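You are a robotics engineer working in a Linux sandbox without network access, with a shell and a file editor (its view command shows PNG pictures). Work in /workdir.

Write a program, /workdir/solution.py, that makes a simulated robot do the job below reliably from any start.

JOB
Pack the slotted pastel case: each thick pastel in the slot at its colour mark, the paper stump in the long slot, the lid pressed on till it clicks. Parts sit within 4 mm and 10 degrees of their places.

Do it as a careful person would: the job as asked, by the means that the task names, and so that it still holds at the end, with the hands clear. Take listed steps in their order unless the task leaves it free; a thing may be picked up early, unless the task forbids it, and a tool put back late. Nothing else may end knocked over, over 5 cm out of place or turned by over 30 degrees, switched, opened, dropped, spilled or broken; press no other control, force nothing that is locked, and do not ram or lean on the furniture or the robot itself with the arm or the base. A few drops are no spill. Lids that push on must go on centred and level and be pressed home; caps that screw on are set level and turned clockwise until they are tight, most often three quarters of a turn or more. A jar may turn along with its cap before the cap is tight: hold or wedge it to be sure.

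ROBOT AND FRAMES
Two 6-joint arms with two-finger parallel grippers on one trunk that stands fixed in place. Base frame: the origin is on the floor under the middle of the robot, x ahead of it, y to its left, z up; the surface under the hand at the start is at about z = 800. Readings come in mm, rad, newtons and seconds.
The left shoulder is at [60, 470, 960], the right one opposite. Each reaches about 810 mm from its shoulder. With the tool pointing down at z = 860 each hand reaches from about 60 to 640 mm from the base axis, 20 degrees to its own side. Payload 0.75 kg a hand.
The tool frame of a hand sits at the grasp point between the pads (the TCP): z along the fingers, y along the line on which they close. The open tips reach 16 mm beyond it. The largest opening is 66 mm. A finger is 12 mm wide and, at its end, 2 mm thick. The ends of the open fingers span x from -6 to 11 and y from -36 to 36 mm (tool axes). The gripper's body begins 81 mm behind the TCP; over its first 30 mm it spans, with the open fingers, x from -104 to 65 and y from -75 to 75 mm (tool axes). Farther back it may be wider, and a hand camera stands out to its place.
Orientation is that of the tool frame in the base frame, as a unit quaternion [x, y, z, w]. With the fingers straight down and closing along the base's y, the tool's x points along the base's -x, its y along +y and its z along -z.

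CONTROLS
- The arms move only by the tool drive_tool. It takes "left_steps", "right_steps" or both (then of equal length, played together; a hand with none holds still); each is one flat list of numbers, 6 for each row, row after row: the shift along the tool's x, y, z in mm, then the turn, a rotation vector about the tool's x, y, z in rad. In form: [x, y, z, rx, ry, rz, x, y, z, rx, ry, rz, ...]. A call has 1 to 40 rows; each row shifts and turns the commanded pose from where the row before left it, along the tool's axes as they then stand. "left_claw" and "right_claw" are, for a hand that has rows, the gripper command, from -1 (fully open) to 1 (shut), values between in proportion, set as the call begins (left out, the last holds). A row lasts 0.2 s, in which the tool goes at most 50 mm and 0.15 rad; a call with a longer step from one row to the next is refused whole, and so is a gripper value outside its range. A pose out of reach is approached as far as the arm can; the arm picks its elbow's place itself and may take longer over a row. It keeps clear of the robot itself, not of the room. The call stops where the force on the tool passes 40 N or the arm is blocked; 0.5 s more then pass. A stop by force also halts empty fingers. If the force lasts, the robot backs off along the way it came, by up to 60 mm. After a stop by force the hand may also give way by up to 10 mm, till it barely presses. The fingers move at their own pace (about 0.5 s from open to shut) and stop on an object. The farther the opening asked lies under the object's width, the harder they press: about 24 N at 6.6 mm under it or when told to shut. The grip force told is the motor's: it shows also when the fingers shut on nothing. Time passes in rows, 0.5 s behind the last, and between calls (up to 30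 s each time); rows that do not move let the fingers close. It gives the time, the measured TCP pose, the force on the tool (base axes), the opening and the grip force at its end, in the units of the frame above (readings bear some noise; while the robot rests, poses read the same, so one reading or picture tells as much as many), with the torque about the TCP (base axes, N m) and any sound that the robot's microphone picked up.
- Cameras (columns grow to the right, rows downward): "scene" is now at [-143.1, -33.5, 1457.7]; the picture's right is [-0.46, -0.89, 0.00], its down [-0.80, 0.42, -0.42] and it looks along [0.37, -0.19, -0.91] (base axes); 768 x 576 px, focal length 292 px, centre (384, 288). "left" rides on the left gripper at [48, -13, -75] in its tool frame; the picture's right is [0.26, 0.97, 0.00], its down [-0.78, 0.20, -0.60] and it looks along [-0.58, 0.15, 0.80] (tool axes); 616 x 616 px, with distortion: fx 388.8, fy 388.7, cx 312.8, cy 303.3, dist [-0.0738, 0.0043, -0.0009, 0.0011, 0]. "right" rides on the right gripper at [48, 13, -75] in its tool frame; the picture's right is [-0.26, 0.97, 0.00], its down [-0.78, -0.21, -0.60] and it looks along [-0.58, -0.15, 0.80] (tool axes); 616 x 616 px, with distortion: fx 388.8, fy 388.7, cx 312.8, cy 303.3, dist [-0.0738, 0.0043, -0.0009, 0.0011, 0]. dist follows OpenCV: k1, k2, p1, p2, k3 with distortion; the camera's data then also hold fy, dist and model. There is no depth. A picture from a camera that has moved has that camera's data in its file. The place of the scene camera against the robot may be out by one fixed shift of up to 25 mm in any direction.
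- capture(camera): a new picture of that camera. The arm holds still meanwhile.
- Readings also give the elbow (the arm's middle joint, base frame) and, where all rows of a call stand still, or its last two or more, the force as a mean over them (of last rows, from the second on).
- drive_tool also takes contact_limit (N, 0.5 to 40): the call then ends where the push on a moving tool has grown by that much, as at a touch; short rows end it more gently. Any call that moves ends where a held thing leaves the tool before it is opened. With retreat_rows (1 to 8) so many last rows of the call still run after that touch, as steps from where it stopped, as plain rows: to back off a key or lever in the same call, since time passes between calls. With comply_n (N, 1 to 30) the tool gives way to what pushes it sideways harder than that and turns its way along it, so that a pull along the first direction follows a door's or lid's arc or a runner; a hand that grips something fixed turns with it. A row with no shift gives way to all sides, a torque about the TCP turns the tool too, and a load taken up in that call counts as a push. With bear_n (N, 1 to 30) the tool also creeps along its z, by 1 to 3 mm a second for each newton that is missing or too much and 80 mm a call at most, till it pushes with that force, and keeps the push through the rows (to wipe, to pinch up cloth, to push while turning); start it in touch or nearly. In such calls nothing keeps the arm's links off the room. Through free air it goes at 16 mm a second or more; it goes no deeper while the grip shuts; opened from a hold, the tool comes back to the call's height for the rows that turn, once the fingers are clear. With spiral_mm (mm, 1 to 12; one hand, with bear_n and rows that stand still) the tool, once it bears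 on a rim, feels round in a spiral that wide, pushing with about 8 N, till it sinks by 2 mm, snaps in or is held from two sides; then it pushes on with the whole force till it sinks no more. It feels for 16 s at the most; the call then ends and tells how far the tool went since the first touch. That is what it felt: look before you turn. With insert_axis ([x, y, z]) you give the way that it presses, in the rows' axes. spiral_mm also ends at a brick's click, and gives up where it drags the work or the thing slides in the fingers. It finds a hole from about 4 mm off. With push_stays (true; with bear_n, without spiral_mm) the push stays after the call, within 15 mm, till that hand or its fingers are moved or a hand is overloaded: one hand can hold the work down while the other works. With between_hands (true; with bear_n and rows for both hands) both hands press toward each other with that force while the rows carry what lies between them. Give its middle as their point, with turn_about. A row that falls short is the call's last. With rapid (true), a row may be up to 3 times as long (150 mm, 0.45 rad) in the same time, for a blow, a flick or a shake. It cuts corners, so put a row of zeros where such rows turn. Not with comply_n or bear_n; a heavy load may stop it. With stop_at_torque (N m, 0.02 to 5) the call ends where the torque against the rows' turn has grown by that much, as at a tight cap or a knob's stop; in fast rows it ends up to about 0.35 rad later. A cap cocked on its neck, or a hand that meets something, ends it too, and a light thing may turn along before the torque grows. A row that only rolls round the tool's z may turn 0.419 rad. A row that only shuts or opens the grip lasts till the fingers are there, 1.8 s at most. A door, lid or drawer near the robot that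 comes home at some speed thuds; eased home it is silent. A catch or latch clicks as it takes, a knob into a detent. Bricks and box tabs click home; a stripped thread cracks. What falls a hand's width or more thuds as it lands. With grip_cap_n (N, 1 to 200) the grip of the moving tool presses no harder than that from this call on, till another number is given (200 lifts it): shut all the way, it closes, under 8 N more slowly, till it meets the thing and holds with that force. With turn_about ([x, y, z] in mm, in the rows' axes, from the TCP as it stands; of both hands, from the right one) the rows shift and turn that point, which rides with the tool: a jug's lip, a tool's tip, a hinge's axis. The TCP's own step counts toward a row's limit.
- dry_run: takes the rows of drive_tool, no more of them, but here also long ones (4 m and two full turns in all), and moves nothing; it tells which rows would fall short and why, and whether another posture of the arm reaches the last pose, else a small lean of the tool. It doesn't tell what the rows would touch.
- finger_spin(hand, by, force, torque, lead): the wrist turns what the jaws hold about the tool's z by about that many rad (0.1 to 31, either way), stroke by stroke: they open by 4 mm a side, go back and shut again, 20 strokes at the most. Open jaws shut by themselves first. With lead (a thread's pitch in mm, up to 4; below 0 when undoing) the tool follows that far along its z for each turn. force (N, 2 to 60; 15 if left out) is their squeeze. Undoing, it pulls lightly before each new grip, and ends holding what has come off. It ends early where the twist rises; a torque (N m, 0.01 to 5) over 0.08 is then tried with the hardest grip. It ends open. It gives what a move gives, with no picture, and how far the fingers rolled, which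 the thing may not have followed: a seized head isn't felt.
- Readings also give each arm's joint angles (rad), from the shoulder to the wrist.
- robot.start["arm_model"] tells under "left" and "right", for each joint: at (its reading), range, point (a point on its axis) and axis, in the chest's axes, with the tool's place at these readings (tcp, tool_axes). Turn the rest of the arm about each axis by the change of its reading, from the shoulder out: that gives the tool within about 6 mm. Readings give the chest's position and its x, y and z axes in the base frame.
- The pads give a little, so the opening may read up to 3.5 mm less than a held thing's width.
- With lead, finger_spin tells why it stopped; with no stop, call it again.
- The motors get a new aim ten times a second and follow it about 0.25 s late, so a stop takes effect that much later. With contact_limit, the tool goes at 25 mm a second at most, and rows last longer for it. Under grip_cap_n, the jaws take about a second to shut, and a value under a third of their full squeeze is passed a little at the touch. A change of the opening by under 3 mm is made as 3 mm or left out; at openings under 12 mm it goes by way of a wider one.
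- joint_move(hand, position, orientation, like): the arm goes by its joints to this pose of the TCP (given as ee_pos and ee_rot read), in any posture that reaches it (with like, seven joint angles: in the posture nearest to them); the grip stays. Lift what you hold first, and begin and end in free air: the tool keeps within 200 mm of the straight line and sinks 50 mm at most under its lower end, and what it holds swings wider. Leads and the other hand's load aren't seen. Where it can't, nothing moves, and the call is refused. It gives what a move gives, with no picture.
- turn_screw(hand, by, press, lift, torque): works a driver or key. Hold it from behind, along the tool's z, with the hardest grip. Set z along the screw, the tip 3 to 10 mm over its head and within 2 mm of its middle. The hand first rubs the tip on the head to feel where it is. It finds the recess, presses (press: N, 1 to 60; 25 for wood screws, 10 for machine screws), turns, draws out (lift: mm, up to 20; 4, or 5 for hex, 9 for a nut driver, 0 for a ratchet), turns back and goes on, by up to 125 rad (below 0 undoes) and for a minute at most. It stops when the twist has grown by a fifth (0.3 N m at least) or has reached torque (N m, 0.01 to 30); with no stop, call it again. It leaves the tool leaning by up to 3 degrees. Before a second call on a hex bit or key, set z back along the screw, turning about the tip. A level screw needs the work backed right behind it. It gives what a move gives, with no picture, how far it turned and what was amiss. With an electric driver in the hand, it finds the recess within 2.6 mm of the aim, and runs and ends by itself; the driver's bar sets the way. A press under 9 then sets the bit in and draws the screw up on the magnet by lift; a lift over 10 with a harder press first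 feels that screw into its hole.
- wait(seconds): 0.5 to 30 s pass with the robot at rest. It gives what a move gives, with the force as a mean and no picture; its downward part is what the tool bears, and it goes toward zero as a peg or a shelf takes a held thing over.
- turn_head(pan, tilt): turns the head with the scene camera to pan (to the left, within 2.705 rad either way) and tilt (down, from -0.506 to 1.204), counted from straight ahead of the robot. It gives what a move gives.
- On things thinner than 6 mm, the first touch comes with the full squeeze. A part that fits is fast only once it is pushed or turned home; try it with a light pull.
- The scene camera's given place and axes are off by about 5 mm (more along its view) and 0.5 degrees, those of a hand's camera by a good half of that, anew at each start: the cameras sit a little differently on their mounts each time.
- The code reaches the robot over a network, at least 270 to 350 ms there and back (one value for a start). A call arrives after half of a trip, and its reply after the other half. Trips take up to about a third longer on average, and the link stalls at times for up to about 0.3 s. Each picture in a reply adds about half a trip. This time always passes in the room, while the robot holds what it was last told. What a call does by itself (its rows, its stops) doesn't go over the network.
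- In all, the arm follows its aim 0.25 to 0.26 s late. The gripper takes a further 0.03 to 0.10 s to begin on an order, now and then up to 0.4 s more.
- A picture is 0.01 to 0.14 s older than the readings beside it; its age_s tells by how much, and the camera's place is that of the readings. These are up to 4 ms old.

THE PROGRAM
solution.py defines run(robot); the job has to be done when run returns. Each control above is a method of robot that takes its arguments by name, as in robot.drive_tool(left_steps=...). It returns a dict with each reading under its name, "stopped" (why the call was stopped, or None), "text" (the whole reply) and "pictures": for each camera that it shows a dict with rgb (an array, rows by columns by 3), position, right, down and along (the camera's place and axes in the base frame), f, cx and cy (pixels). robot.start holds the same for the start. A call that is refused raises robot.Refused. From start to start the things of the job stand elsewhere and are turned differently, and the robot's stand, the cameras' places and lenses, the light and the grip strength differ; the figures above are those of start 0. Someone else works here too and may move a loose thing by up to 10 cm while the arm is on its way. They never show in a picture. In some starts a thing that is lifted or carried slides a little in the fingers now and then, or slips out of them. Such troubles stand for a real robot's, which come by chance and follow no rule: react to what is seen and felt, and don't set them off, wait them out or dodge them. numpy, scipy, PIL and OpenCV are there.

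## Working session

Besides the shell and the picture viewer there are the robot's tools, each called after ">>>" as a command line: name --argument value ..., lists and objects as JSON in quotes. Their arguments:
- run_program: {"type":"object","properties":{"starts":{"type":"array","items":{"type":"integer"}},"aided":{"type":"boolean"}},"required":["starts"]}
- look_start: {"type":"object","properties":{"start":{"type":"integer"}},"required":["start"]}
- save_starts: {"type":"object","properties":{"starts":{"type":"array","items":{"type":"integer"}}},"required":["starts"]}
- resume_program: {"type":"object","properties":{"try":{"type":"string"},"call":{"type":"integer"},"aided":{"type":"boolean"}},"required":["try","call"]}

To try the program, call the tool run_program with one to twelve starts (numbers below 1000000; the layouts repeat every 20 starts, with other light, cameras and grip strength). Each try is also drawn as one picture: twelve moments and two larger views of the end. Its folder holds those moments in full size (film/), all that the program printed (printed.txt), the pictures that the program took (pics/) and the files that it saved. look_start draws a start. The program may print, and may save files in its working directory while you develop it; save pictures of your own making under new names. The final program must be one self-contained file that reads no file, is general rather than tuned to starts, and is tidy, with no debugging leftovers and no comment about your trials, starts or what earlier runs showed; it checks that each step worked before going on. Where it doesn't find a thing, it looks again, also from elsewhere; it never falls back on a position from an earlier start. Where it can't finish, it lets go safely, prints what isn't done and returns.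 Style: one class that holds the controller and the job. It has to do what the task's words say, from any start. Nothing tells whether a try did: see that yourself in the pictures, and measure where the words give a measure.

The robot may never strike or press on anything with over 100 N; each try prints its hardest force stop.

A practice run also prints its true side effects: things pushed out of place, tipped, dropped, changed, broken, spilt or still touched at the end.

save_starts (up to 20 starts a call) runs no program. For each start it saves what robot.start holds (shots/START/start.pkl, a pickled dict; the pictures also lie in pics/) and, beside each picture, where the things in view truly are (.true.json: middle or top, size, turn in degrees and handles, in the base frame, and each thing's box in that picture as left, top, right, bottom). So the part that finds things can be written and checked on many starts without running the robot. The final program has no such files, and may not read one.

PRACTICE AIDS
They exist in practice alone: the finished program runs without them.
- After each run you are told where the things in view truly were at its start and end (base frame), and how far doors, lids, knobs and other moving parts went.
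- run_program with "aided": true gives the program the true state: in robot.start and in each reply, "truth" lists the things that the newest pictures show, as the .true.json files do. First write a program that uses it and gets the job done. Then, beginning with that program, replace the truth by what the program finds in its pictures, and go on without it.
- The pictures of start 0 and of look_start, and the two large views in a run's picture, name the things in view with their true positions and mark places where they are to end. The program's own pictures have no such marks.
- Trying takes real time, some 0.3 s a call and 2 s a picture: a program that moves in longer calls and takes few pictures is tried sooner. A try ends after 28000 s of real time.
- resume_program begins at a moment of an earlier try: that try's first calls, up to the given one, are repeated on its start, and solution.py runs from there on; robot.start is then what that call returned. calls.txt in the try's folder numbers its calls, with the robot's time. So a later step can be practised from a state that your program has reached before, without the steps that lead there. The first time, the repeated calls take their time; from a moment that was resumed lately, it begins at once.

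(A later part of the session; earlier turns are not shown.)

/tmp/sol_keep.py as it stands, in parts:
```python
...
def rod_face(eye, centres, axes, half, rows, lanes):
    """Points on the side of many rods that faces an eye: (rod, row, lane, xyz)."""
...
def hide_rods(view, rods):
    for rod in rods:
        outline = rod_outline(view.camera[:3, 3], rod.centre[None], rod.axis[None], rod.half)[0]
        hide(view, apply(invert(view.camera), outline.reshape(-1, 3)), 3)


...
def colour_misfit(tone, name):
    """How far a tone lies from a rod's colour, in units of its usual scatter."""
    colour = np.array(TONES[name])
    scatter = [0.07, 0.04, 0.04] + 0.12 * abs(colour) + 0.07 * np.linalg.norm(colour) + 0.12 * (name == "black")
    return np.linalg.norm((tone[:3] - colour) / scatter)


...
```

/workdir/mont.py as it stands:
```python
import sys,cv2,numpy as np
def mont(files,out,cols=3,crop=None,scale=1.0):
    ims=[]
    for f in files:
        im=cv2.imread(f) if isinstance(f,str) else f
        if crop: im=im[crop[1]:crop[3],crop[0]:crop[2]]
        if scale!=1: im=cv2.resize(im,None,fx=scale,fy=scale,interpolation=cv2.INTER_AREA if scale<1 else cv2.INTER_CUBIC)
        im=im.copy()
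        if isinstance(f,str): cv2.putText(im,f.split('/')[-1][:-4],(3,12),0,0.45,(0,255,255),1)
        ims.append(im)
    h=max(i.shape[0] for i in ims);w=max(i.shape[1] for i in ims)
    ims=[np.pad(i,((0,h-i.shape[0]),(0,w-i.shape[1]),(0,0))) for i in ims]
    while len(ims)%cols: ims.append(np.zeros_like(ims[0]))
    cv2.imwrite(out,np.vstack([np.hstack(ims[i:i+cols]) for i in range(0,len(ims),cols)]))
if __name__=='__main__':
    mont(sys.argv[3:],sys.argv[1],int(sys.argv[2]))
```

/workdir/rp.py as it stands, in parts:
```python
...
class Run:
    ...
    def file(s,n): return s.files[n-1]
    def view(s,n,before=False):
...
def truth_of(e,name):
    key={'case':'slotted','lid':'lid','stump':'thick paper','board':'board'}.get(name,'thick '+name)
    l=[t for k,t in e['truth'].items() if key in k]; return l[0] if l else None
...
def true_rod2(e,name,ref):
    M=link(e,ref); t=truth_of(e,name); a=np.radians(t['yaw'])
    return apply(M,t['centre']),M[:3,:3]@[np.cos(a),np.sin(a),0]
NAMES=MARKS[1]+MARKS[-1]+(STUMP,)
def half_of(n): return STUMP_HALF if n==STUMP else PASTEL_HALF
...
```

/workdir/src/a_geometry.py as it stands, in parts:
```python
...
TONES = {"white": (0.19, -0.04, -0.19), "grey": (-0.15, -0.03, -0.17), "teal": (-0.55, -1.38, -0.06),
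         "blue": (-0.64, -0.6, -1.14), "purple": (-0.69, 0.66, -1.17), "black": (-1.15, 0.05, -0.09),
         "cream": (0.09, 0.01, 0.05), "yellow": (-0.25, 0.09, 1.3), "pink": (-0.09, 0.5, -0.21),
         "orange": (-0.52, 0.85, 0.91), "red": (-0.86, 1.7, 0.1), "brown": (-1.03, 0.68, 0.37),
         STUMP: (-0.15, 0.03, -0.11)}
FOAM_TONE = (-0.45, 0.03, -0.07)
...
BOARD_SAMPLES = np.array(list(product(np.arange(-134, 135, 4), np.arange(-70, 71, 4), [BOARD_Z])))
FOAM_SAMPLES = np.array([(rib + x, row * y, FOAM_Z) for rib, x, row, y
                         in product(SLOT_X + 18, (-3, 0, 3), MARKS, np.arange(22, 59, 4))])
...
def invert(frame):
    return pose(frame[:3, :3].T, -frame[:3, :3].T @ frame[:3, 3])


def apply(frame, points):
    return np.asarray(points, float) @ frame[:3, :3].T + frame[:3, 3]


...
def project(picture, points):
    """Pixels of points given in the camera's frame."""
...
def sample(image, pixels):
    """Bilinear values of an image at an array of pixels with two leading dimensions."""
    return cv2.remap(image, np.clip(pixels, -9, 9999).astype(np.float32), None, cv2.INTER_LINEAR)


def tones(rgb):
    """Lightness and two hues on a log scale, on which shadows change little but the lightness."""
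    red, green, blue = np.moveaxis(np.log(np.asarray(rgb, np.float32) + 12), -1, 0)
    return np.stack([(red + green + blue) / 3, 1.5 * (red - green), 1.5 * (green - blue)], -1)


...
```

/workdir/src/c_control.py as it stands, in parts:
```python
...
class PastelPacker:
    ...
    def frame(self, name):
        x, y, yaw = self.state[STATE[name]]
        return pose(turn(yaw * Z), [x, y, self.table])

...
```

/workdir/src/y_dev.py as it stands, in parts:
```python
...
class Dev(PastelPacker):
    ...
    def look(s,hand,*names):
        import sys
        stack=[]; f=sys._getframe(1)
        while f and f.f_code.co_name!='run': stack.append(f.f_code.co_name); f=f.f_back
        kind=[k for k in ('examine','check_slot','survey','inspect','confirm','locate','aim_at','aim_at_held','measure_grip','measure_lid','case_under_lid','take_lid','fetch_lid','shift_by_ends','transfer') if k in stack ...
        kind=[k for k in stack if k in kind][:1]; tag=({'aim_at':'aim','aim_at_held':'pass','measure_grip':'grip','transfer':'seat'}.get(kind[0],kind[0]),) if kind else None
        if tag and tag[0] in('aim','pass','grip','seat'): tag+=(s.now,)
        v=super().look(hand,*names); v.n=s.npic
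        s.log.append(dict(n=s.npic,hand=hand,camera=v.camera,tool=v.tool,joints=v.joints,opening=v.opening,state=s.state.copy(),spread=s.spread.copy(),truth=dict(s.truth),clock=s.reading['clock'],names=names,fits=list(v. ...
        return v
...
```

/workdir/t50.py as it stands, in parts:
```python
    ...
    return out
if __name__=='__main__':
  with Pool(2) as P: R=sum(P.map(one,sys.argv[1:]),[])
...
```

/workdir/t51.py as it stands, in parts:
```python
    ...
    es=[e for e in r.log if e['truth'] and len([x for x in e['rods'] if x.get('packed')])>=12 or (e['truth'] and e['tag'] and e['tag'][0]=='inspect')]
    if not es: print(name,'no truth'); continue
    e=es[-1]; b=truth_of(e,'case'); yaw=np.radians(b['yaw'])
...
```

```bash
cd /workdir && cat runs/013_start156*/events.txt | cut -c1-220; cat runs/013_start156*/printed.txt; python3 - <<'E'
from rp import *
r=Run('013_start156')
for e in r.log:
    if e['tag']==('examine',) or e['tag']==('survey',) : last=e
e=[e for e in r.log if e['tag'] and e['tag'][0]=='aim'][0]
for x in e['rods']:
    t=truth_of(e,x['name']); print(x['name'],x['centre'],t['centre'],(x['tone']*100).round(),[ (n,round(colour_misfit(x['tone'],n),1)) for n in NAMES if colour_misfit(x['tone'],n)<4])
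print([e['n'] for e in r.log if e['tag']==('inspect',)])
E
```

```text
[27 t110] examine black [544.1 167.9 812.4] 0.35 -> 0.36 4.1 [46. 49. 52. 52.] [-54.   6.  -8. -33.]
[27 t110] stock 13 [('grey', 0.6, 3.1), ('yellow', 0.63, 3.0), ('stump', 0.51, 3.4), ('orange', 0.5, 3.2)] 0
[27 t110] transfer white case ll lift 3.4 9.3 pitch 10 10
[33 t159] transfer grey case ll lift 4.8 9.2 pitch 28 28
[33 t159] by ends grey
[34 t178] fingers left 0 44.9 ll lift 4.8 9.2 pitch 28 28
[36 t198] aim grey 4
[38 t219] slid left [ 3.9 -0.3 -0.4] 0
[41 t245] transfer teal case lr lift 2.5 8.0 pitch 0 35
[53 t337] slot doubt teal [2.7, -1.7] True
[53 t337] transfer blue case lr lift 2.5 7.5 pitch 0 28
[62 t412] transfer purple case lr lift 2.5 7.5 pitch 0 28
[71 t486] transfer black case lr lift 3.4 6.9 pitch 10 20
[83 t576] slot doubt black [1.7, -0.3] True
[83 t576] transfer cream case ll lift 3.4 6.1 pitch 10 10
[89 t632] transfer yellow case ll lift 0.4 7.8 pitch 10 10
[91 t641] moved case [-1.5 -2.6  1.1] 131 171
[95 t679] transfer pink case lr lift 2.5 6.9 pitch 0 20
[107 t779] slot doubt pink [2.3, -0.7] True
[107 t779] transfer orange case lr lift 2.5 6.1 pitch 0 10
[116 t856] transfer red case lr lift 2.5 6.1 pitch 0 10
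[125 t930] transfer brown case lr lift 2.5 5.2 pitch 0 0
[134 t1002] transfer stump case lr lift 2.5 5.2 pitch 0 0
[151 t1112] slot doubt black [0.4, -0.1] True
[154 t1123] slot doubt yellow [0.7, 0.0] True
[157 t1134] slot doubt brown [0.4, -0.0] True
[163 t1169] lid [-1.  -0.1  0.4] [-0.  -0.2 -0. ]
[164 t1174] lid [-0.   0.  -0.1] [-0.  0. -0.]
[166 t1181] lid [-0.1  0.   0.1] [-0.  -0.1 -0. ]
[166 t1201] heard snap
[166 t1203] press 0.0 [-0.1 -0.9  8. ] [ 1.9  3.3 -0.9] [-4.4, -8.8, 21.5]
The case is packed and shut.
cpu 98 pics 166 clock 1216
white [541.2 284.2 810.8] [541.0, 285.0, 814.0] [ 16.  -2. -24.  20.] [('white', np.float64(0.7)), ('grey', np.float64(3.1)), ('black', np.float64(3.3)), ('stump', np.float64(3.7))]
grey [469.4 203.1 810.8] [541.0, 324.0, 814.0] [ 15.  -2. -25.  22.] [('white', np.float64(0.9)), ('grey', np.float64(3.1)), ('black', np.float64(3.3)), ('stump', np.float64(3.7))]
purple [542.2 244.6 810.8] [543.0, 246.0, 814.0] [-51.  74. -96. -28.] [('purple', np.float64(1.1))]
pink [542.6 205.6 810.8] [544.0, 207.0, 814.0] [  3.  21. -20.  19.] [('black', np.float64(3.0)), ('pink', np.float64(2.3)), ('stump', np.float64(3.8))]
blue [470.7 164.4 810.8] [471.0, 165.0, 814.0] [-39. -48. -88. -22.] [('blue', np.float64(1.5))]
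yellow [599.4 313.6 804.8] [600.0, 314.0, 808.0] [-4. -0. 51. 10.] [('black', np.float64(3.6)), ('yellow', np.float64(3.0))]
red [465.6 320.7 810.8] [467.0, 321.0, 814.0] [-69. 149.  24. -34.] [('orange', np.float64(3.9)), ('red', np.float64(1.1))]
teal [466.5 281.6 810.8] [467.0, 283.0, 814.0] [ -37. -122.   16.  -19.] [('teal', np.float64(1.7))]
brown [468.5 242.3 810.8] [469.0, 244.0, 814.0] [-82.  78.  65. -60.] [('orange', np.float64(1.7)), ('red', np.float64(3.9)), ('brown', np.float64(1.9))]
stump [493.6 403.5 810.8] [501.0, 403.0, 814.0] [16. -0. -3. 25.] [('white', np.float64(2.0)), ('grey', np.float64(3.5)), ('black', np.float64(3.2)), ('cream', np.float64(1.7)), ('stump', np.float64(3.4))]
cream [538.8 323.5 810.8] [470.0, 204.0, 814.0] [-5.  2.  4.  7.] [('white', np.float64(3.7)), ('grey', np.float64(3.0)), ('black', np.float64(2.7)), ('cream', np.float64(1.6)), ('stump', np.float64(2.5))]
orange [463.  361.3 810.8] [466.0, 360.0, 814.0] [-16.  38.  45.  10.] [('black', np.float64(3.5)), ('yellow', np.float64(3.6)), ('orange', np.float64(3.2)), ('brown', np.float64(3.4))]
black [544.  166.7 810.8] [545.0, 168.0, 814.0] [-54.   6.  -8. -33.] [('black', np.float64(1.5)), ('stump', np.float64(3.9))]
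[145, 146, 147, 148]
```

```bash
cd /workdir && python3 - <<'E'
from rp import *
r=Run('013_start156')
ims=[cv2.imread(r.file(n)) for n in (20,21,22,23,146,147)]
cv2.imwrite('/tmp/m.png',np.vstack([np.hstack(ims[:3]),np.hstack(ims[3:])]))
E
```

```text
(no output)
```

View /tmp/m.png

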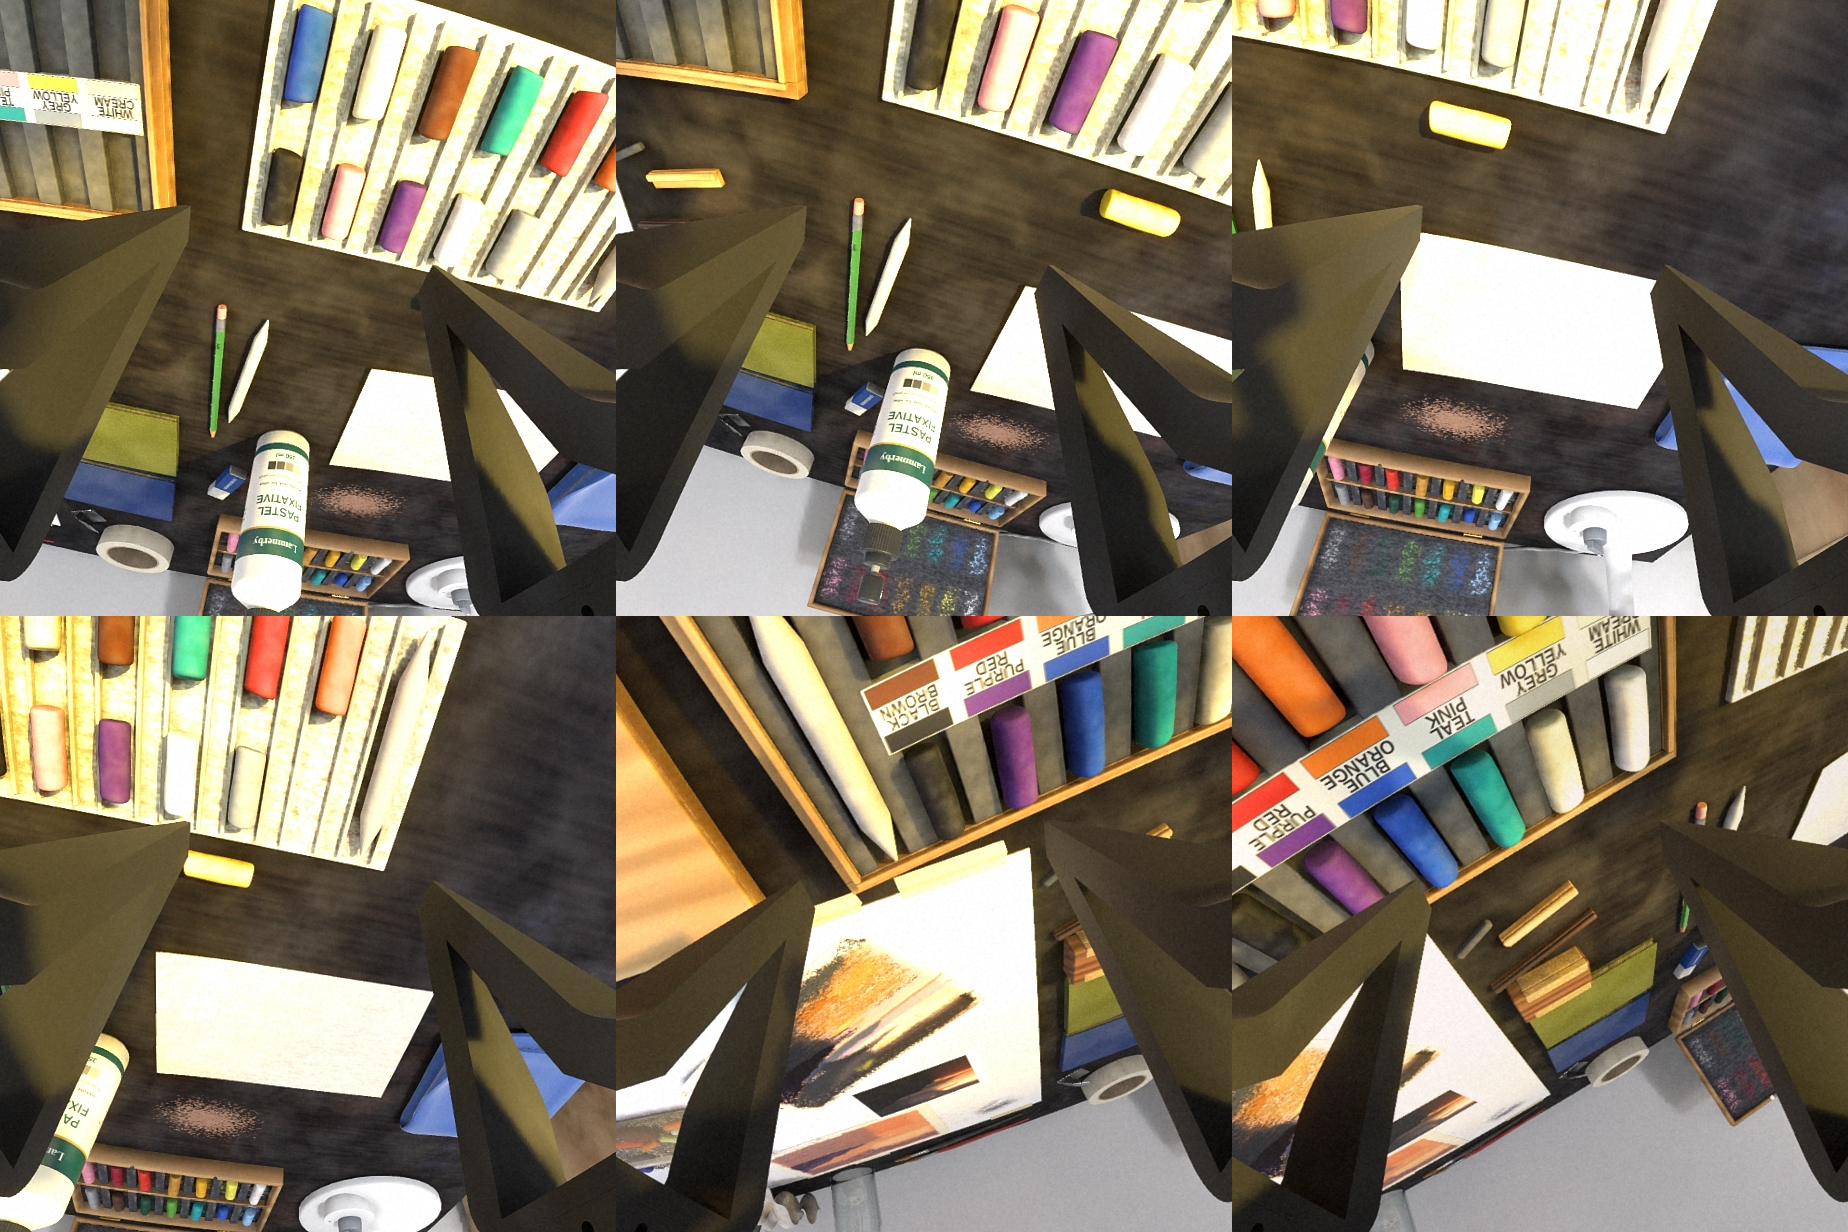

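```bash
cd /workdir && ls runs; du -sh runs; df -h . | tail -1; python3 - <<'E'
from rp import *
r=Run('013_start156')
ims=[cv2.imread(r.file(n)) for n in (28,34,36,38,84,86)]
cv2.imwrite('/tmp/m.png',cv2.resize(np.vstack([np.hstack(ims[:3]),np.hstack(ims[3:])]),None,fx=.75,fy=.75,interpolation=cv2.INTER_AREA))
E
```

```text
002_start0
003_start12
003_start8
004_start0
004_start16
004_start8
005_start0
005_start16
006_start8
007_start25
007_start32
007_start36
008_start8
009_start42
009_start45
009_start50
009_start55
009_start56
009_start57
010_start100
011_start102
011_start104
011_start105
011_start106
011_start111
011_start112
011_start114
011_start117
012_start120
012_start122
012_start124
012_start125
012_start131
012_start132
012_start134
012_start137
013_start141
013_start143
013_start147
013_start148
013_start149
013_start150
013_start153
013_start155
013_start156
013_start158
013_start159
3.7G	runs
/dev/vda        252G  5.3G   76G   7% /
```

View /tmp/m.png

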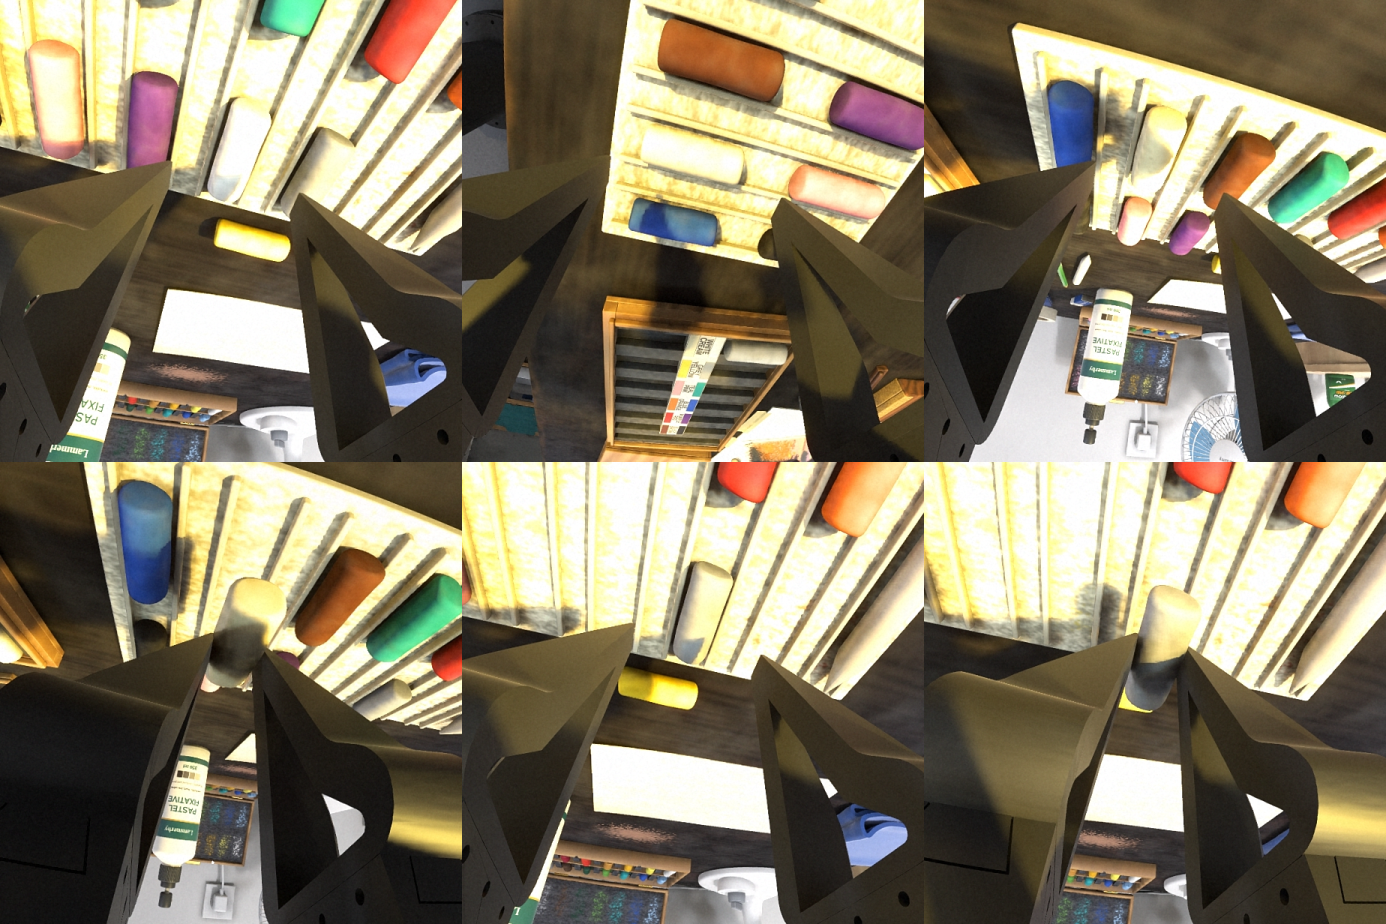

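```bash
cd /workdir && ls shots | tr '\n' ' '; cat > t62.py <<'E'
from rp import *
import sys
cv2.setNumThreads(1)
out=[]
for name in sys.argv[2:]:
    try: r=Run(name)
    except Exception as ex: print(name,ex); continue
    if not any(e.get('truth') for e in r.log): print(name,'no truth'); continue
    nsurvey=0
    for e in r.log:
        tag=e.get('tag') and e['tag'][0]
        if tag not in('survey','inspect','confirm','examine','check_slot','seat') or not e['truth']: continue
        if tag=='survey':
            nsurvey+=1
            if nsurvey>6: continue
        v=r.view(e['n']); p=r.p
        rods={}
        for n in NAMES:
            t=truth_of(e,n)
            if not t: continue
            cs=truth_of(e,'case'); ref='case' if np.hypot(*(np.subtract(t['centre'],cs['centre'])[:2]))<140 else 'board'
            if not truth_of(e,ref): continue
            c,a=true_rod2(e,n,ref)
            # prefer own estimate when close
            near=[x for x in e['rods'] if np.linalg.norm(x['centre']-c)<6]
            if near: c,a=near[0]['centre'],near[0]['axis']
            rods[n]=SimpleNamespace(centre=c,axis=a,half=half_of(n),ref=ref,name=n)
        hide_rods(v,rods.values())
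        points = np.vstack([apply(p.frame("board"), BOARD_SAMPLES), apply(p.frame("case"), FOAM_SAMPLES)])
        isfoam=np.repeat([0,1],[len(BOARD_SAMPLES),len(FOAM_SAMPLES)])
        pix=project(v.picture,apply(invert(v.camera),points))[None]; clear=sample(v.clear,pix)[0]>.99; col=sample(v.rgb,pix)[0]
        for n,rod in rods.items():
            face=rod_face(v.camera[:3,3],rod.centre[None],rod.axis[None],rod.half,12,np.linspace(-.8,.8,9))[0]
            px=project(v.picture,apply(invert(v.camera),face)); shown=(sample(v.free,px)>.99).all(1)
            if shown.sum()<6: continue
            order=np.argsort(np.linalg.norm(points-rod.centre,axis=1)); near=order[clear[order]][:120]
            out.append(dict(run=name,n=e['n'],tag=tag,hand=e['hand'],name=n,ref=rod.ref,rgb=sample(v.rgb,px)[shown],refrgb=col[near],foam=isfoam[near],centre=rod.centre))
    print(name,len(out),flush=True)
pickle.dump(out,open(sys.argv[1],'wb'))
E
export OMP_NUM_THREADS=1; (timeout 550 python3 t62.py /tmp/c1.pkl $(ls runs | grep -E "^(004|005|007|009|012)") > /tmp/o1 2>&1 &) ; timeout 550 python3 t62.py /tmp/c2.pkl $(ls runs | grep -E "^(013)") | tr '\n' ' '; sleep 20; cat /tmp/o1 | tr '\n' ' '
```

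```text
0 1 10 11 12 13 14 15 16 17 18 19 2 3 4 5 6 7 8 9 013_start141 1416 013_start143 1416 013_start147 1416 013_start148 1773 013_start149 2183 013_start150 2404 013_start153 2762 013_start155 2941 013_start156 3195 013_start158 3354 013_start159 3572 004_start0 0 004_start16 0 004_start8 0 005_start0 no truth 005_start16 no truth 007_start25 48 007_start32 107 007_start36 152 009_start42 214 009_start45 291 009_start50 378 009_start55 484 009_start56 590 009_start57 696 012_start120 1022 012_start122 1022 012_start124 1182 012_start125 1335 012_start131 1335 012_start132 1335 012_start134 1600 012_start137 1927 
```

```bash
cd /workdir && cat > t63.py <<'E'
from rp import *
D=pickle.load(open('/tmp/c1.pkl','rb'))+pickle.load(open('/tmp/c2.pkl','rb'))
runs=sorted({d['run'] for d in D})
def feat(d):
    f=tones(d['rgb'].reshape(-1,3)); sh,br=np.array_split(f[np.argsort(f[:,0])],2)
    ref=(tones(d['refrgb'])-np.outer(d['foam'],FOAM_TONE)).mean(0)
    return np.r_[sh.mean(0)-ref, (d['rgb'].max(-1)>250).mean(),(d['rgb'].min(-1)>248).mean()]
np.set_printoptions(precision=0,suppress=True)
for sel,ref in (('survey','board'),('inspect','case')):
  print(sel)
  for run in runs:
    line=run[4:].ljust(9)
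    first={}
    for n in ('white','cream','grey','yellow','pink','orange'):
        ds=[d for d in D if d['run']==run and d['name']==n and d['tag']==sel and d['ref']==ref and len(d['refrgb'])>20]
        if sel=='inspect' and ds: last=max(d['n'] for d in ds); ds=[d for d in ds if d['n']>last-5]
        if ds:
            f=np.mean([feat(d) for d in ds],0)*100; line+=f' {n[0]}'+' '.join(f'{x:4.0f}' for x in f[:5 if n in('white','cream','grey') else 3])+' |'
        else: line+=' '*(28 if n in('white','cream','grey') else 18)
    if line[9:].strip(): print(line)
E
python3 t63.py
```

```text
survey
start25   w  17   -1  -11   30    1 | c  12    1   11   44    0 | g -19   -9  -24    0    0 | y -33   12  161 | p -10   55  -21 | o -55   95  112 |
start32   w  15   -3  -24    0    0 | c  15    0    5    0    0 | g -16    2   -9    0    0 | y -43   12  130 | p   0   38  -20 | o -53   80   81 |
start36   w  15   -3  -19    0    0 | c  15   -0    1    0    0 | g -16   -0  -12    0    0 | y -12    7  103 | p   1   37  -17 | o -56   84   91 |
start42   w  17   -3  -23   44   11 | c  12    3   10    9    0 | g -15   -1  -18    1    0 | y -31   11  129 | p -32   58  -20 | o -40   83   85 |
start45   w  20   -2  -11   36    0 | c   7   -1    4   37    0 | g -16   -9  -28    0    0 | y -33   10  168 | p  -6   55  -25 | o -55   98  112 |
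start50   w  27   -8  -15   60    9 | c   8    2    5   29    2 | g -14   -2  -20    0    0 | y -41   12  141 | p  -2   50  -27 | o -46   83   80 |
start55   w  11   -4  -22   35   16 | c  18    1    7   56    0 | g -28   -2  -18    0    0 | y -42   13  151 | p  -8   50  -23 | o -61   93  103 |
start56   w  16   -2  -21   82   53 | c  15   -2    1   87   20 | g -13    0   -8   21    0 | y -10    5  105 | p   1   37  -15 | o -50   77   93 |
start57   w  15   -3  -22   22    0 | c   7    0    8   15    0 | g -14   -1  -17    0    0 | y -35   10  129 | p  -8   57  -19 | o -40   73   70 |
start120  w  17   -4  -22   31   11 | c  12    1    5   67    0 | g -18   -6  -25    6    0 | y -32   10  141 | p -11   54  -26 | o -51   92  105 |
start124  w   8   -3  -23    9    0 | c   4    1    6    0    0 | g -39   -5  -27    0    0 | y -32   11  145 | p  -6   52  -25 | o -73   96  108 |
start125  w  19   -2  -11   40    0 | c   7   -0    6   40    0 | g -19   -9  -25    0    0 | y -30   11  157 | p  -9   54  -23 | o -65  100  116 |
start134  w  26   -6  -33   78   50 | c  22    1    9   28    3 | g  -2    2  -12   46    0 | y  -6    1   73 | p  10   34  -19 | o -37   68   64 |
start137  w  19   -5  -26   34    0 | c  12    1   10   18    0 | g -15   -6  -23    0    0 | y -38   11  150 | p  -8   58  -20 | o -58   93  103 |
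start141  w  20   -6  -25   14    1 | c  11    0    7   12    0 | g -17   -7  -24    0    0 | y -37   11  154 | p  -7   51  -29 | o -65   93  105 |
start148  w  17   -5  -26   15    0 | c  15    1    5   19    0 | g -14   -2  -16    0    0 | y -32   11  139 | p  -1   50  -25 | o -64   93   95 |
start149  w  10   -3  -26   76   23 | c   9    1    2   73    0 | g -20    1  -16   12    0 | y -31    9  132 | p  -0   35  -11 | o -48   76   78 |
start150  w  24   -8  -18   68    0 | c   9    2   10   20    0 | g -22    3  -16   11    0 | y -36   11  137 | p  -8   51  -22 | o -62   89   92 |
start153  w  20   -3  -19   46   29 | c   8    1    7   23    0 | g -13   -3  -18    2    0 | y -22    7  109 | p   1   46   -1 | o -50   86  101 |
start155  w  20   -5  -31    1    0 | c  23    0    2    0    0 | g -17   -2  -22    0    0 | y -24    8  119 | p   5   38  -31 | o -37   78   67 |
start156  w  14   -1  -21   84   76 | c  14   -2  -23   93   58 | g  -8    2    2   73    1 | y  -8    2   65 | p   6   18  -19 | o -42   67   74 |
start158  w  19   -9  -37    0    0 | c  23    2    8    0    0 | g -17   -6  -30    0    0 | y -34   11  135 | p   0   49  -24 | o -36   80   74 |
start159  w  16   -6  -30   66   14 | c   5   -2  -10   68    0 | g -10   -4  -23    1    0 | y -27    8  158 | p   2   47  -30 | o -69   95  106 |
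inspect
start42   w -35   -5   -1   31    0 |                             g -25  -22   -1   20    0 |                                                      
start45                                                           g -83    9   -5    0    0 | y -82   25    4 |                   o -24   24   20 |
start50   w  13   -9  -34    2    0 | c   0   -6   10   84    0 | g -14   -8  -24    0    0 | y -24   10  130 | p -11   46  -29 | o -49   73   64 |
start55   w -29   -5  -26   69   47 | c  -4   -5    1   74    1 | g  -9   -2   -9   38    0 | y -14   -5  120 | p -37   41  -19 | o -69   82   87 |
start56   w  15   -1  -14   69   46 | c   3   11   29   69    0 | g  -5    0   -9   28    0 | y -52   26  173 | p -42   67  -15 | o -59  103  121 |
start57   w  -5   -6  -15   39   27 | c  17   -9    1   89    6 | g -30   -0   -7   17    0 | y  -3  -11   92 | p -24   47  -29 | o -61   83   85 |
start120  w -27   -5  -31   29   25 | c  20  -11   -6    0    0 | g   3   -4  -11   27    0 | y -16    1  100 | p -52   54  -39 | o -73   85   60 |
start124  w -23   -3  -27   56   30 | c -22    6   15   63   14 | g -17   -7  -21   25    0 | y -43   14  167 | p -36   56  -28 | o -62   77   75 |
start125  w -34   -3  -23   48   17 | c   9   -2    5   75    3 | g -37   -8  -26    0    0 | y -22    6  102 | p -21   53  -23 | o -89   96   76 |
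start134  w  32   -8  -13   59    0 | c  16   -7    5   62    0 | g -36    3    9    0    0 | y  -6   -2   98 | p  -9   38  -31 | o -50   80   77 |
start137  w  19   -4  -23   66   12 | c  23   -0   10   77    0 | g   1   -4  -16    0    0 | y -23   12  139 | p -15   51  -22 | o -61   93   91 |
start141  w  30  -10  -33   84   30 |                             g -11   -7  -20    6    0 |                                                      
start148  w  22    0  -14    0    0 | c  16    4   14    0    0 | g -15   -9  -24    0    0 | y  -2   12  132 | p -23   53  -32 | o -49   80   69 |
start149  w -20   -3   -8   62    4 | c -17    4   13   33    0 | g -22   -7  -22   57    0 | y -44   17  153 | p -36   49   -6 | o -43   58   70 |
start150  w  12   -9  -38   75   59 | c   6   -3   -5   76   43 | g -24  -11  -29   44    0 | y -16   -8   67 | p -38   51  -33 | o -51   68   67 |
start153  w   6   -9  -36   39   32 | c   4   -4   -7    0    0 | g -10   -7  -21   22    0 | y -39    8   90 | p -38   52  -36 | o -73   84   59 |
start155  w  27   -9   -9   80    0 | c  10   -6   20   80    0 | g -10    1    7    0    0 | y -13    1  125 | p   3   33  -15 | o -53   85   93 |
start156  w  -4    1  -22    0    0 | c  17    6   12    1    0 | g -45    5  -10    0    0 | y -37   24  155 | p  -7   62  -18 | o -54   99  110 |
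start158  w -25   -4  -27   54   31 | c   9   -7   -1   74    5 | g -16   -8  -23    8    0 | y -10   -6  100 | p -44   62  -36 | o -93   86   63 |
start159  w  11   -7  -31    0    0 | c   7   -4   -2    0    0 | g -22  -11  -30    0    0 | y -58   18  124 | p -16   49  -24 | o -58   84   85 |
```

```bash
cd /workdir && cat > t64.py <<'E'
from rp import *
D=pickle.load(open('/tmp/c1.pkl','rb'))+pickle.load(open('/tmp/c2.pkl','rb'))
runs=sorted({d['run'] for d in D})
np.set_printoptions(precision=0,suppress=True)
def stats(ds):
    rgb=np.vstack([d['rgb'].reshape(-1,3) for d in ds]); f=tones(rgb); o=np.argsort(f[:,0])
    un=rgb[:,1]<247
    fu=f[un] if un.sum()>8 else f[o[:8]]
    ou=np.argsort(fu[:,0])
    return np.array([f[o[:len(o)//10],2].mean(),fu[:,2].mean(),np.percentile(f[:,2],90),fu[ou[:max(8,len(ou)//2)],2].mean(),f[o[len(o)//2:],0].mean(),np.median(f[:,0])])*100,un.mean()
for sel,ref in (('survey','board'),('inspect','case')):
  print(sel,'  cream-white: dark10 uncl p90 unclshady | cream-grey same | min(w,c)-grey bright, median')
  for run in runs:
    S={}
    for n in ('white','cream','grey'):
        ds=[d for d in D if d['run']==run and d['name']==n and d['tag']==sel and d['ref']==ref and d['hand']==('left' if sel=='survey' else 'right')]
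        if sel=='inspect' and ds: last=max(d['n'] for d in ds); ds=[d for d in ds if d['n']>last-5]
        if ds: S[n]=stats(ds)
    if len(S)==3: print(run[4:].ljust(9),(S['cream'][0]-S['white'][0])[:4],(S['cream'][0]-S['grey'][0])[:4],(np.minimum(S['cream'][0],S['white'][0])-S['grey'][0])[4:],np.array([S[n][1] for n in S])*100)
E
python3 t64.py
```

```text
survey   cream-white: dark10 uncl p90 unclshady | cream-grey same | min(w,c)-grey bright, median
start25   [36. 27. 30. 31.] [43. 35. 33. 44.] [33. 38.] [ 70.  65. 100.]
start32   [36. 22. 30. 33.] [32.  1. 13. 21.] [15. 15.] [100. 100. 100.]
start36   [29. 15. 29. 25.] [26.  2. 19. 16.] [17. 16.] [100. 100. 100.]
start42   [21. 18. 31. 15.] [16.  4. 13.  7.] [-0. -3.] [ 62.  95. 100.]
start45   [28. 27. 28. 26.] [41. 35. 32. 40.] [23. 29.] [ 71.  76. 100.]
start50   [ 6. 11. -7. 19.] [ 10.  -8. -12.  -8.] [ 14. -11.] [ 43.  74. 100.]
start55   [17. 19. 15. 15.] [13. 20. 19. 17.] [20. 22.] [ 64.  55. 100.]
start56   [34. 37. 40. 35.] [32. 31. 29. 30.] [7. 8.] [18. 21. 82.]
start57   [18. 24. 33. 18.] [13.  5. 13.  4.] [  3. -10.] [ 82.  81. 100.]
start120  [39. 42. 40. 47.] [42. 37. 27. 49.] [27. 23.] [72. 65. 99.]
start124  [12. 10.  9. -1.] [23.  8.  3.  6.] [27. 12.] [ 90.  99. 100.]
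start125  [35. 27. 25. 32.] [41. 34. 26. 43.] [29. 35.] [ 66.  74. 100.]
start134  [31. 20. 20. 28.] [ 16.  -3. -13.   4.] [-1. -9.] [30. 70. 77.]
start137  [27. 22. 34. 21.] [19.  8. 21.  5.] [ 8. -1.] [ 80. 100. 100.]
start141  [14.  1. -4. -2.] [ 12.  -4. -13.  -4.] [ 9. -6.] [ 85.  85. 100.]
start148  [ 9.  9. 11.  1.] [ 4. -1. -3. -3.] [11. -5.] [ 74.  85. 100.]
start149  [32. 29. 34. 35.] [29. 19. 21. 25.] [11. 17.] [32. 44. 99.]
start150  [10. 14.  2. 12.] [ 11.  -2. -10.  -1.] [-0. -8.] [ 40.  83. 100.]
start153  [15. 26. 25. 26.] [16. 11.  6. 19.] [12. 14.] [ 55.  80. 100.]
start155  [50. 27. 48. 37.] [46.  3. 12. 24.] [20.  8.] [ 89. 100. 100.]
start156  [34. 25. 26. 25.] [29. 14. -2. 19.] [6. 8.] [16.  8. 32.]
start158  [22. 18. 26. 12.] [16. -1.  3.  1.] [5. 1.] [100. 100. 100.]
start159  [21. 25. 20. 22.] [19. 15. 17. 10.] [15. 17.] [ 34.  37. 100.]
inspect   cream-white: dark10 uncl p90 unclshady | cream-grey same | min(w,c)-grey bright, median
start50   [98. 55. 55. 75.] [105.  32.  24.  64.] [23. 27.] [ 91.  31. 100.]
start55   [12. 28. 29. 20.] [27. 11.  3. 11.] [ 8. 10.] [32. 29. 92.]
start56   [27. 31. 28. 30.] [36. 30. 22. 32.] [ 6. 13.] [32. 42. 79.]
start57   [-10.  31.   1.  16.] [ 3. 15.  7. 13.] [18. 24.] [ 64.  21. 100.]
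start120  [26. 13. 32. 26.] [ 18. -15.   2.   2.] [ 7. 15.] [ 71. 100.  84.]
start124  [46. 39. 37. 44.] [50. 25. 18. 34.] [14. 13.] [44. 41. 94.]
start125  [19. 36. 31. 35.] [46. 31. 19. 39.] [25. 39.] [ 49.  31. 100.]
start134  [-6. 28. 24. 23.] [-28.   6.  12.   1.] [14. 18.] [ 96.  98. 100.]
start137  [41. 35. 31. 40.] [36. 18.  9. 21.] [21. 25.] [ 38.  33. 100.]
start148  [39. 31. 30. 33.] [40. 29. 24. 34.] [17. 21.] [100. 100. 100.]
start149  [-46.  10. -22.  -4.] [33. 17.  9. 28.] [ -7. -13.] [ 48. 100.  75.]
start150  [36. 31. 36. 37.] [46. 18. 10. 36.] [12. 15.] [25. 28. 78.]
start153  [44. 12. 36. 22.] [ 46. -11.  13.  11.] [ 9. 16.] [ 61. 100.  89.]
start155  [37. 37. 31. 35.] [13. 15. 12. 18.] [18. 20.] [ 26.  32. 100.]
start156  [27. 21. 28. 30.] [32. 18. 26. 28.] [39. 46.] [100. 100. 100.]
start158  [28. 33. 32. 36.] [47. 16.  8. 27.] [17. 19.] [ 48.  28. 100.]
start159  [42. 24. 30. 32.] [50.  8.  5. 32.] [20. 24.] [100. 100. 100.]
```

```bash
cd /workdir && cat > t65.py <<'E'
from rp import *
import itertools
D=pickle.load(open('/tmp/c1.pkl','rb'))+pickle.load(open('/tmp/c2.pkl','rb'))
runs=sorted({d['run'] for d in D})
P=NAMES[:12]; C=np.array([TONES[n] for n in P])
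def old(ds,g):
    o=[]
    for d in ds:
        f=tones(np.minimum(d['rgb'].reshape(-1,3)*g,255)); sh,br=np.array_split(f[np.argsort(f[:,0])],2)
        o.append(sh.mean(0)-(tones(np.minimum(d['refrgb']*g,255))-np.outer(d['foam'],FOAM_TONE)).mean(0))
    return np.mean(o,0)
def mk(frac=.5,soft=15,floor=.02,refw=False,pool=True):
  def new(ds,g):
    o=[];W=[]
    for d in ds:
        rgb=np.minimum(d['rgb'].reshape(-1,3)*g,255); f=tones(rgb); k=np.argsort(f[:,0])[:int(frac*len(f))]
        w=np.clip((252-rgb[k,1])/soft,floor,1); rr=np.minimum(d['refrgb']*g,255)
        rw=np.clip((252-rr[:,1])/soft,floor,1) if refw else None
        o.append(np.average(f[k],0,w)-np.average(tones(rr)-np.outer(d['foam'],FOAM_TONE),0,rw)); W.append(w.mean())
    return np.average(o,0,W if pool else None)
  return new
def mix(a,b): return lambda ds,g: np.r_[a(ds,g)[0],b(ds,g)[1:]]
def groups(sel):
    for run in runs:
        G={}
        for n in P:
            ds=[d for d in D if d['run']==run and d['name']==n and d['tag']==sel and d['ref']==('board' if sel=='survey' else 'case') and len(d['refrgb'])>20]
            if sel=='inspect' and ds: last=max(d['n'] for d in D if d['run']==run and d['tag']==sel); ds=[d for d in ds if d['n']>last-4]
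            if ds: G[n]=ds
        if len(G)>=11 and run!='013_start141' or (sel=='survey' and G): yield run,G
def margins(T,names,w):
    out=[]
    for i,j in itertools.combinations(range(len(names)),2):
        d=np.subtract(TONES[names[i]],TONES[names[j]]); out.append(((d*w)@(T[i]-T[j])/((d*w)@d),names[i],names[j]))
    return out
if __name__=='__main__':
  for sel in('survey','inspect'):
    GG=list(groups(sel)); print(sel,len(GG))
    for lab,F in dict(old=old,w5=mk(),w25=mk(.25),w5r=mk(refw=True),w25r=mk(.25,refw=True),mix5=mix(old,mk()),mix25=mix(old,mk(.25)),mix25r=mix(old,mk(.25,refw=True))).items():
      for g in (1,1.3):
        Ts=[(run,list(G),np.array([F(G[n],g) for n in G])) for run,G in GG]
        for w in ([1,1,1],):
            M=sorted((m,a[:2]+b[:2],run[9:]) for run,names,T in Ts for m,a,b in margins(T,names,np.array(w)))
            print(lab.ljust(6),g,' '.join(f'{m:.2f}:{ab}{r}' for m,ab,r in M[:7]))
E
python3 t65.py
```

```text
survey 23
old    1 -0.06:whcr156 -0.05:grcr156 0.30:crpi156 0.31:orbr156 0.34:whpi156 0.35:grpi156 0.42:grye156
old    1.3 -0.26:whcr156 -0.21:grcr156 0.06:crpi156 0.11:grpi156 0.12:whpi156 0.12:whcr56 0.14:orbr156
w5     1 0.31:orbr156 0.34:grcr159 0.36:whpi156 0.46:crpi156 0.46:whgr56 0.46:whpi149 0.46:grcr156
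w5     1.3 -0.54:whcr156 -0.03:grcr156 0.11:grcr159 0.19:whpi149 0.26:whgr148 0.27:crpi149 0.27:orbr156
w25    1 0.43:grcr159 0.54:whpi156 0.56:whcr156 0.57:whpi149 0.59:grcr156 0.60:orbr156 0.61:crpi149
w25    1.3 -0.39:whcr156 0.13:grcr156 0.22:whpi149 0.28:crpi149 0.32:grcr159 0.33:whcr55 0.40:grpi149
w5r    1 0.26:orbr156 0.39:grcr159 0.40:whpi156 0.43:grpi156 0.46:crpi156 0.55:whpi149 0.56:crpi149
w5r    1.3 -0.09:whcr156 0.09:grcr156 0.11:grcr159 0.18:whgr57 0.18:orbr156 0.27:whpi149 0.31:crpi149
w25r   1 0.48:grcr159 0.55:orbr156 0.57:whpi156 0.59:grpi156 0.61:crpi149 0.62:crpi156 0.64:whcr45
w25r   1.3 0.06:whcr156 0.24:grcr156 0.28:whpi149 0.31:crpi149 0.33:grcr159 0.38:crpi156 0.40:orbr156
mix5   1 0.31:orbr156 0.40:whpi156 0.44:whcr156 0.46:grpi156 0.50:crpi156 0.52:grcr159 0.54:whpi149
mix5   1.3 -0.50:whcr156 -0.30:grcr156 0.29:whpi149 0.32:crpi156 0.33:grcr159 0.33:whgr156 0.33:crpi149
mix25  1 0.51:whcr156 0.54:grcr159 0.54:whpi156 0.61:whcr50 0.63:grpi156 0.63:whcr45 0.63:grcr156
mix25  1.3 -0.36:whcr156 -0.18:grcr156 0.30:whpi149 0.33:whgr156 0.33:crpi149 0.38:grcr159 0.38:crpi156
mix25r 1 0.53:whpi156 0.56:grcr159 0.58:grpi156 0.63:crpi156 0.64:whcr45 0.64:whcr50 0.66:crpi149
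mix25r 1.3 -0.00:whcr156 0.13:grcr156 0.31:whpi149 0.32:whgr156 0.35:crpi156 0.36:crpi149 0.38:whpi156
inspect 17
old    1 -0.85:whgr120 -0.56:whgr55 -0.28:whgr158 -0.17:whgr124 0.04:whgr149 0.07:whgr125 0.14:whcr120
old    1.3 -0.81:whgr120 -0.74:whgr55 -0.33:whgr158 -0.22:whgr124 -0.20:whcr120 -0.19:whcr57 -0.09:whgr149
w5     1 -1.51:whgr55 -0.97:whgr120 -0.39:whgr158 -0.37:whgr124 -0.12:grcr55 -0.11:whgr149 -0.08:whgr125
w5     1.3 -1.84:whgr55 -1.32:whgr149 -1.30:whgr120 -1.13:whcr57 -0.97:whcr149 -0.82:whgr125 -0.64:whgr57
w25    1 -1.74:whgr55 -1.69:whgr120 -0.67:whgr158 -0.57:whgr125 -0.44:whgr124 -0.43:whgr149 -0.19:whcr57
w25    1.3 -1.88:whgr55 -1.63:whgr120 -1.18:whgr149 -0.93:whcr149 -0.91:whcr57 -0.69:whgr158 -0.60:whgr125
w5r    1 -1.51:whgr55 -0.89:whgr120 -0.39:whgr158 -0.37:whgr124 -0.12:grcr55 -0.11:whgr149 -0.08:whgr125
w5r    1.3 -1.84:whgr55 -1.34:whcr57 -1.32:whgr149 -1.27:whgr120 -0.97:whcr149 -0.82:whgr125 -0.61:whgr57
w25r   1 -1.74:whgr55 -1.61:whgr120 -0.67:whgr158 -0.57:whgr125 -0.44:whgr124 -0.43:whgr149 -0.20:whcr57
w25r   1.3 -1.88:whgr55 -1.59:whgr120 -1.18:whgr149 -1.13:whcr57 -0.93:whcr149 -0.65:whgr158 -0.60:whgr125
mix5   1 -0.85:whgr120 -0.57:whgr55 -0.28:whgr158 -0.17:whgr124 0.04:whgr149 0.07:whgr125 0.20:whcr120
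mix5   1.3 -0.81:whgr120 -0.76:whgr55 -0.55:whcr57 -0.35:whgr158 -0.34:whcr149 -0.23:whgr124 -0.16:whgr149
mix25  1 -0.85:whgr120 -0.57:whgr55 -0.30:whgr158 -0.18:whgr124 -0.01:whgr149 0.05:whgr125 0.11:whcr149
mix25  1.3 -0.82:whgr120 -0.76:whgr55 -0.42:whcr149 -0.35:whgr158 -0.33:whcr57 -0.24:whgr124 -0.16:whgr149
mix25r 1 -0.85:whgr120 -0.57:whgr55 -0.30:whgr158 -0.18:whgr124 -0.01:whgr149 0.05:whgr125 0.11:whcr149
mix25r 1.3 -0.81:whgr120 -0.76:whgr55 -0.54:whcr57 -0.42:whcr149 -0.35:whgr158 -0.23:whgr124 -0.16:whgr149
```

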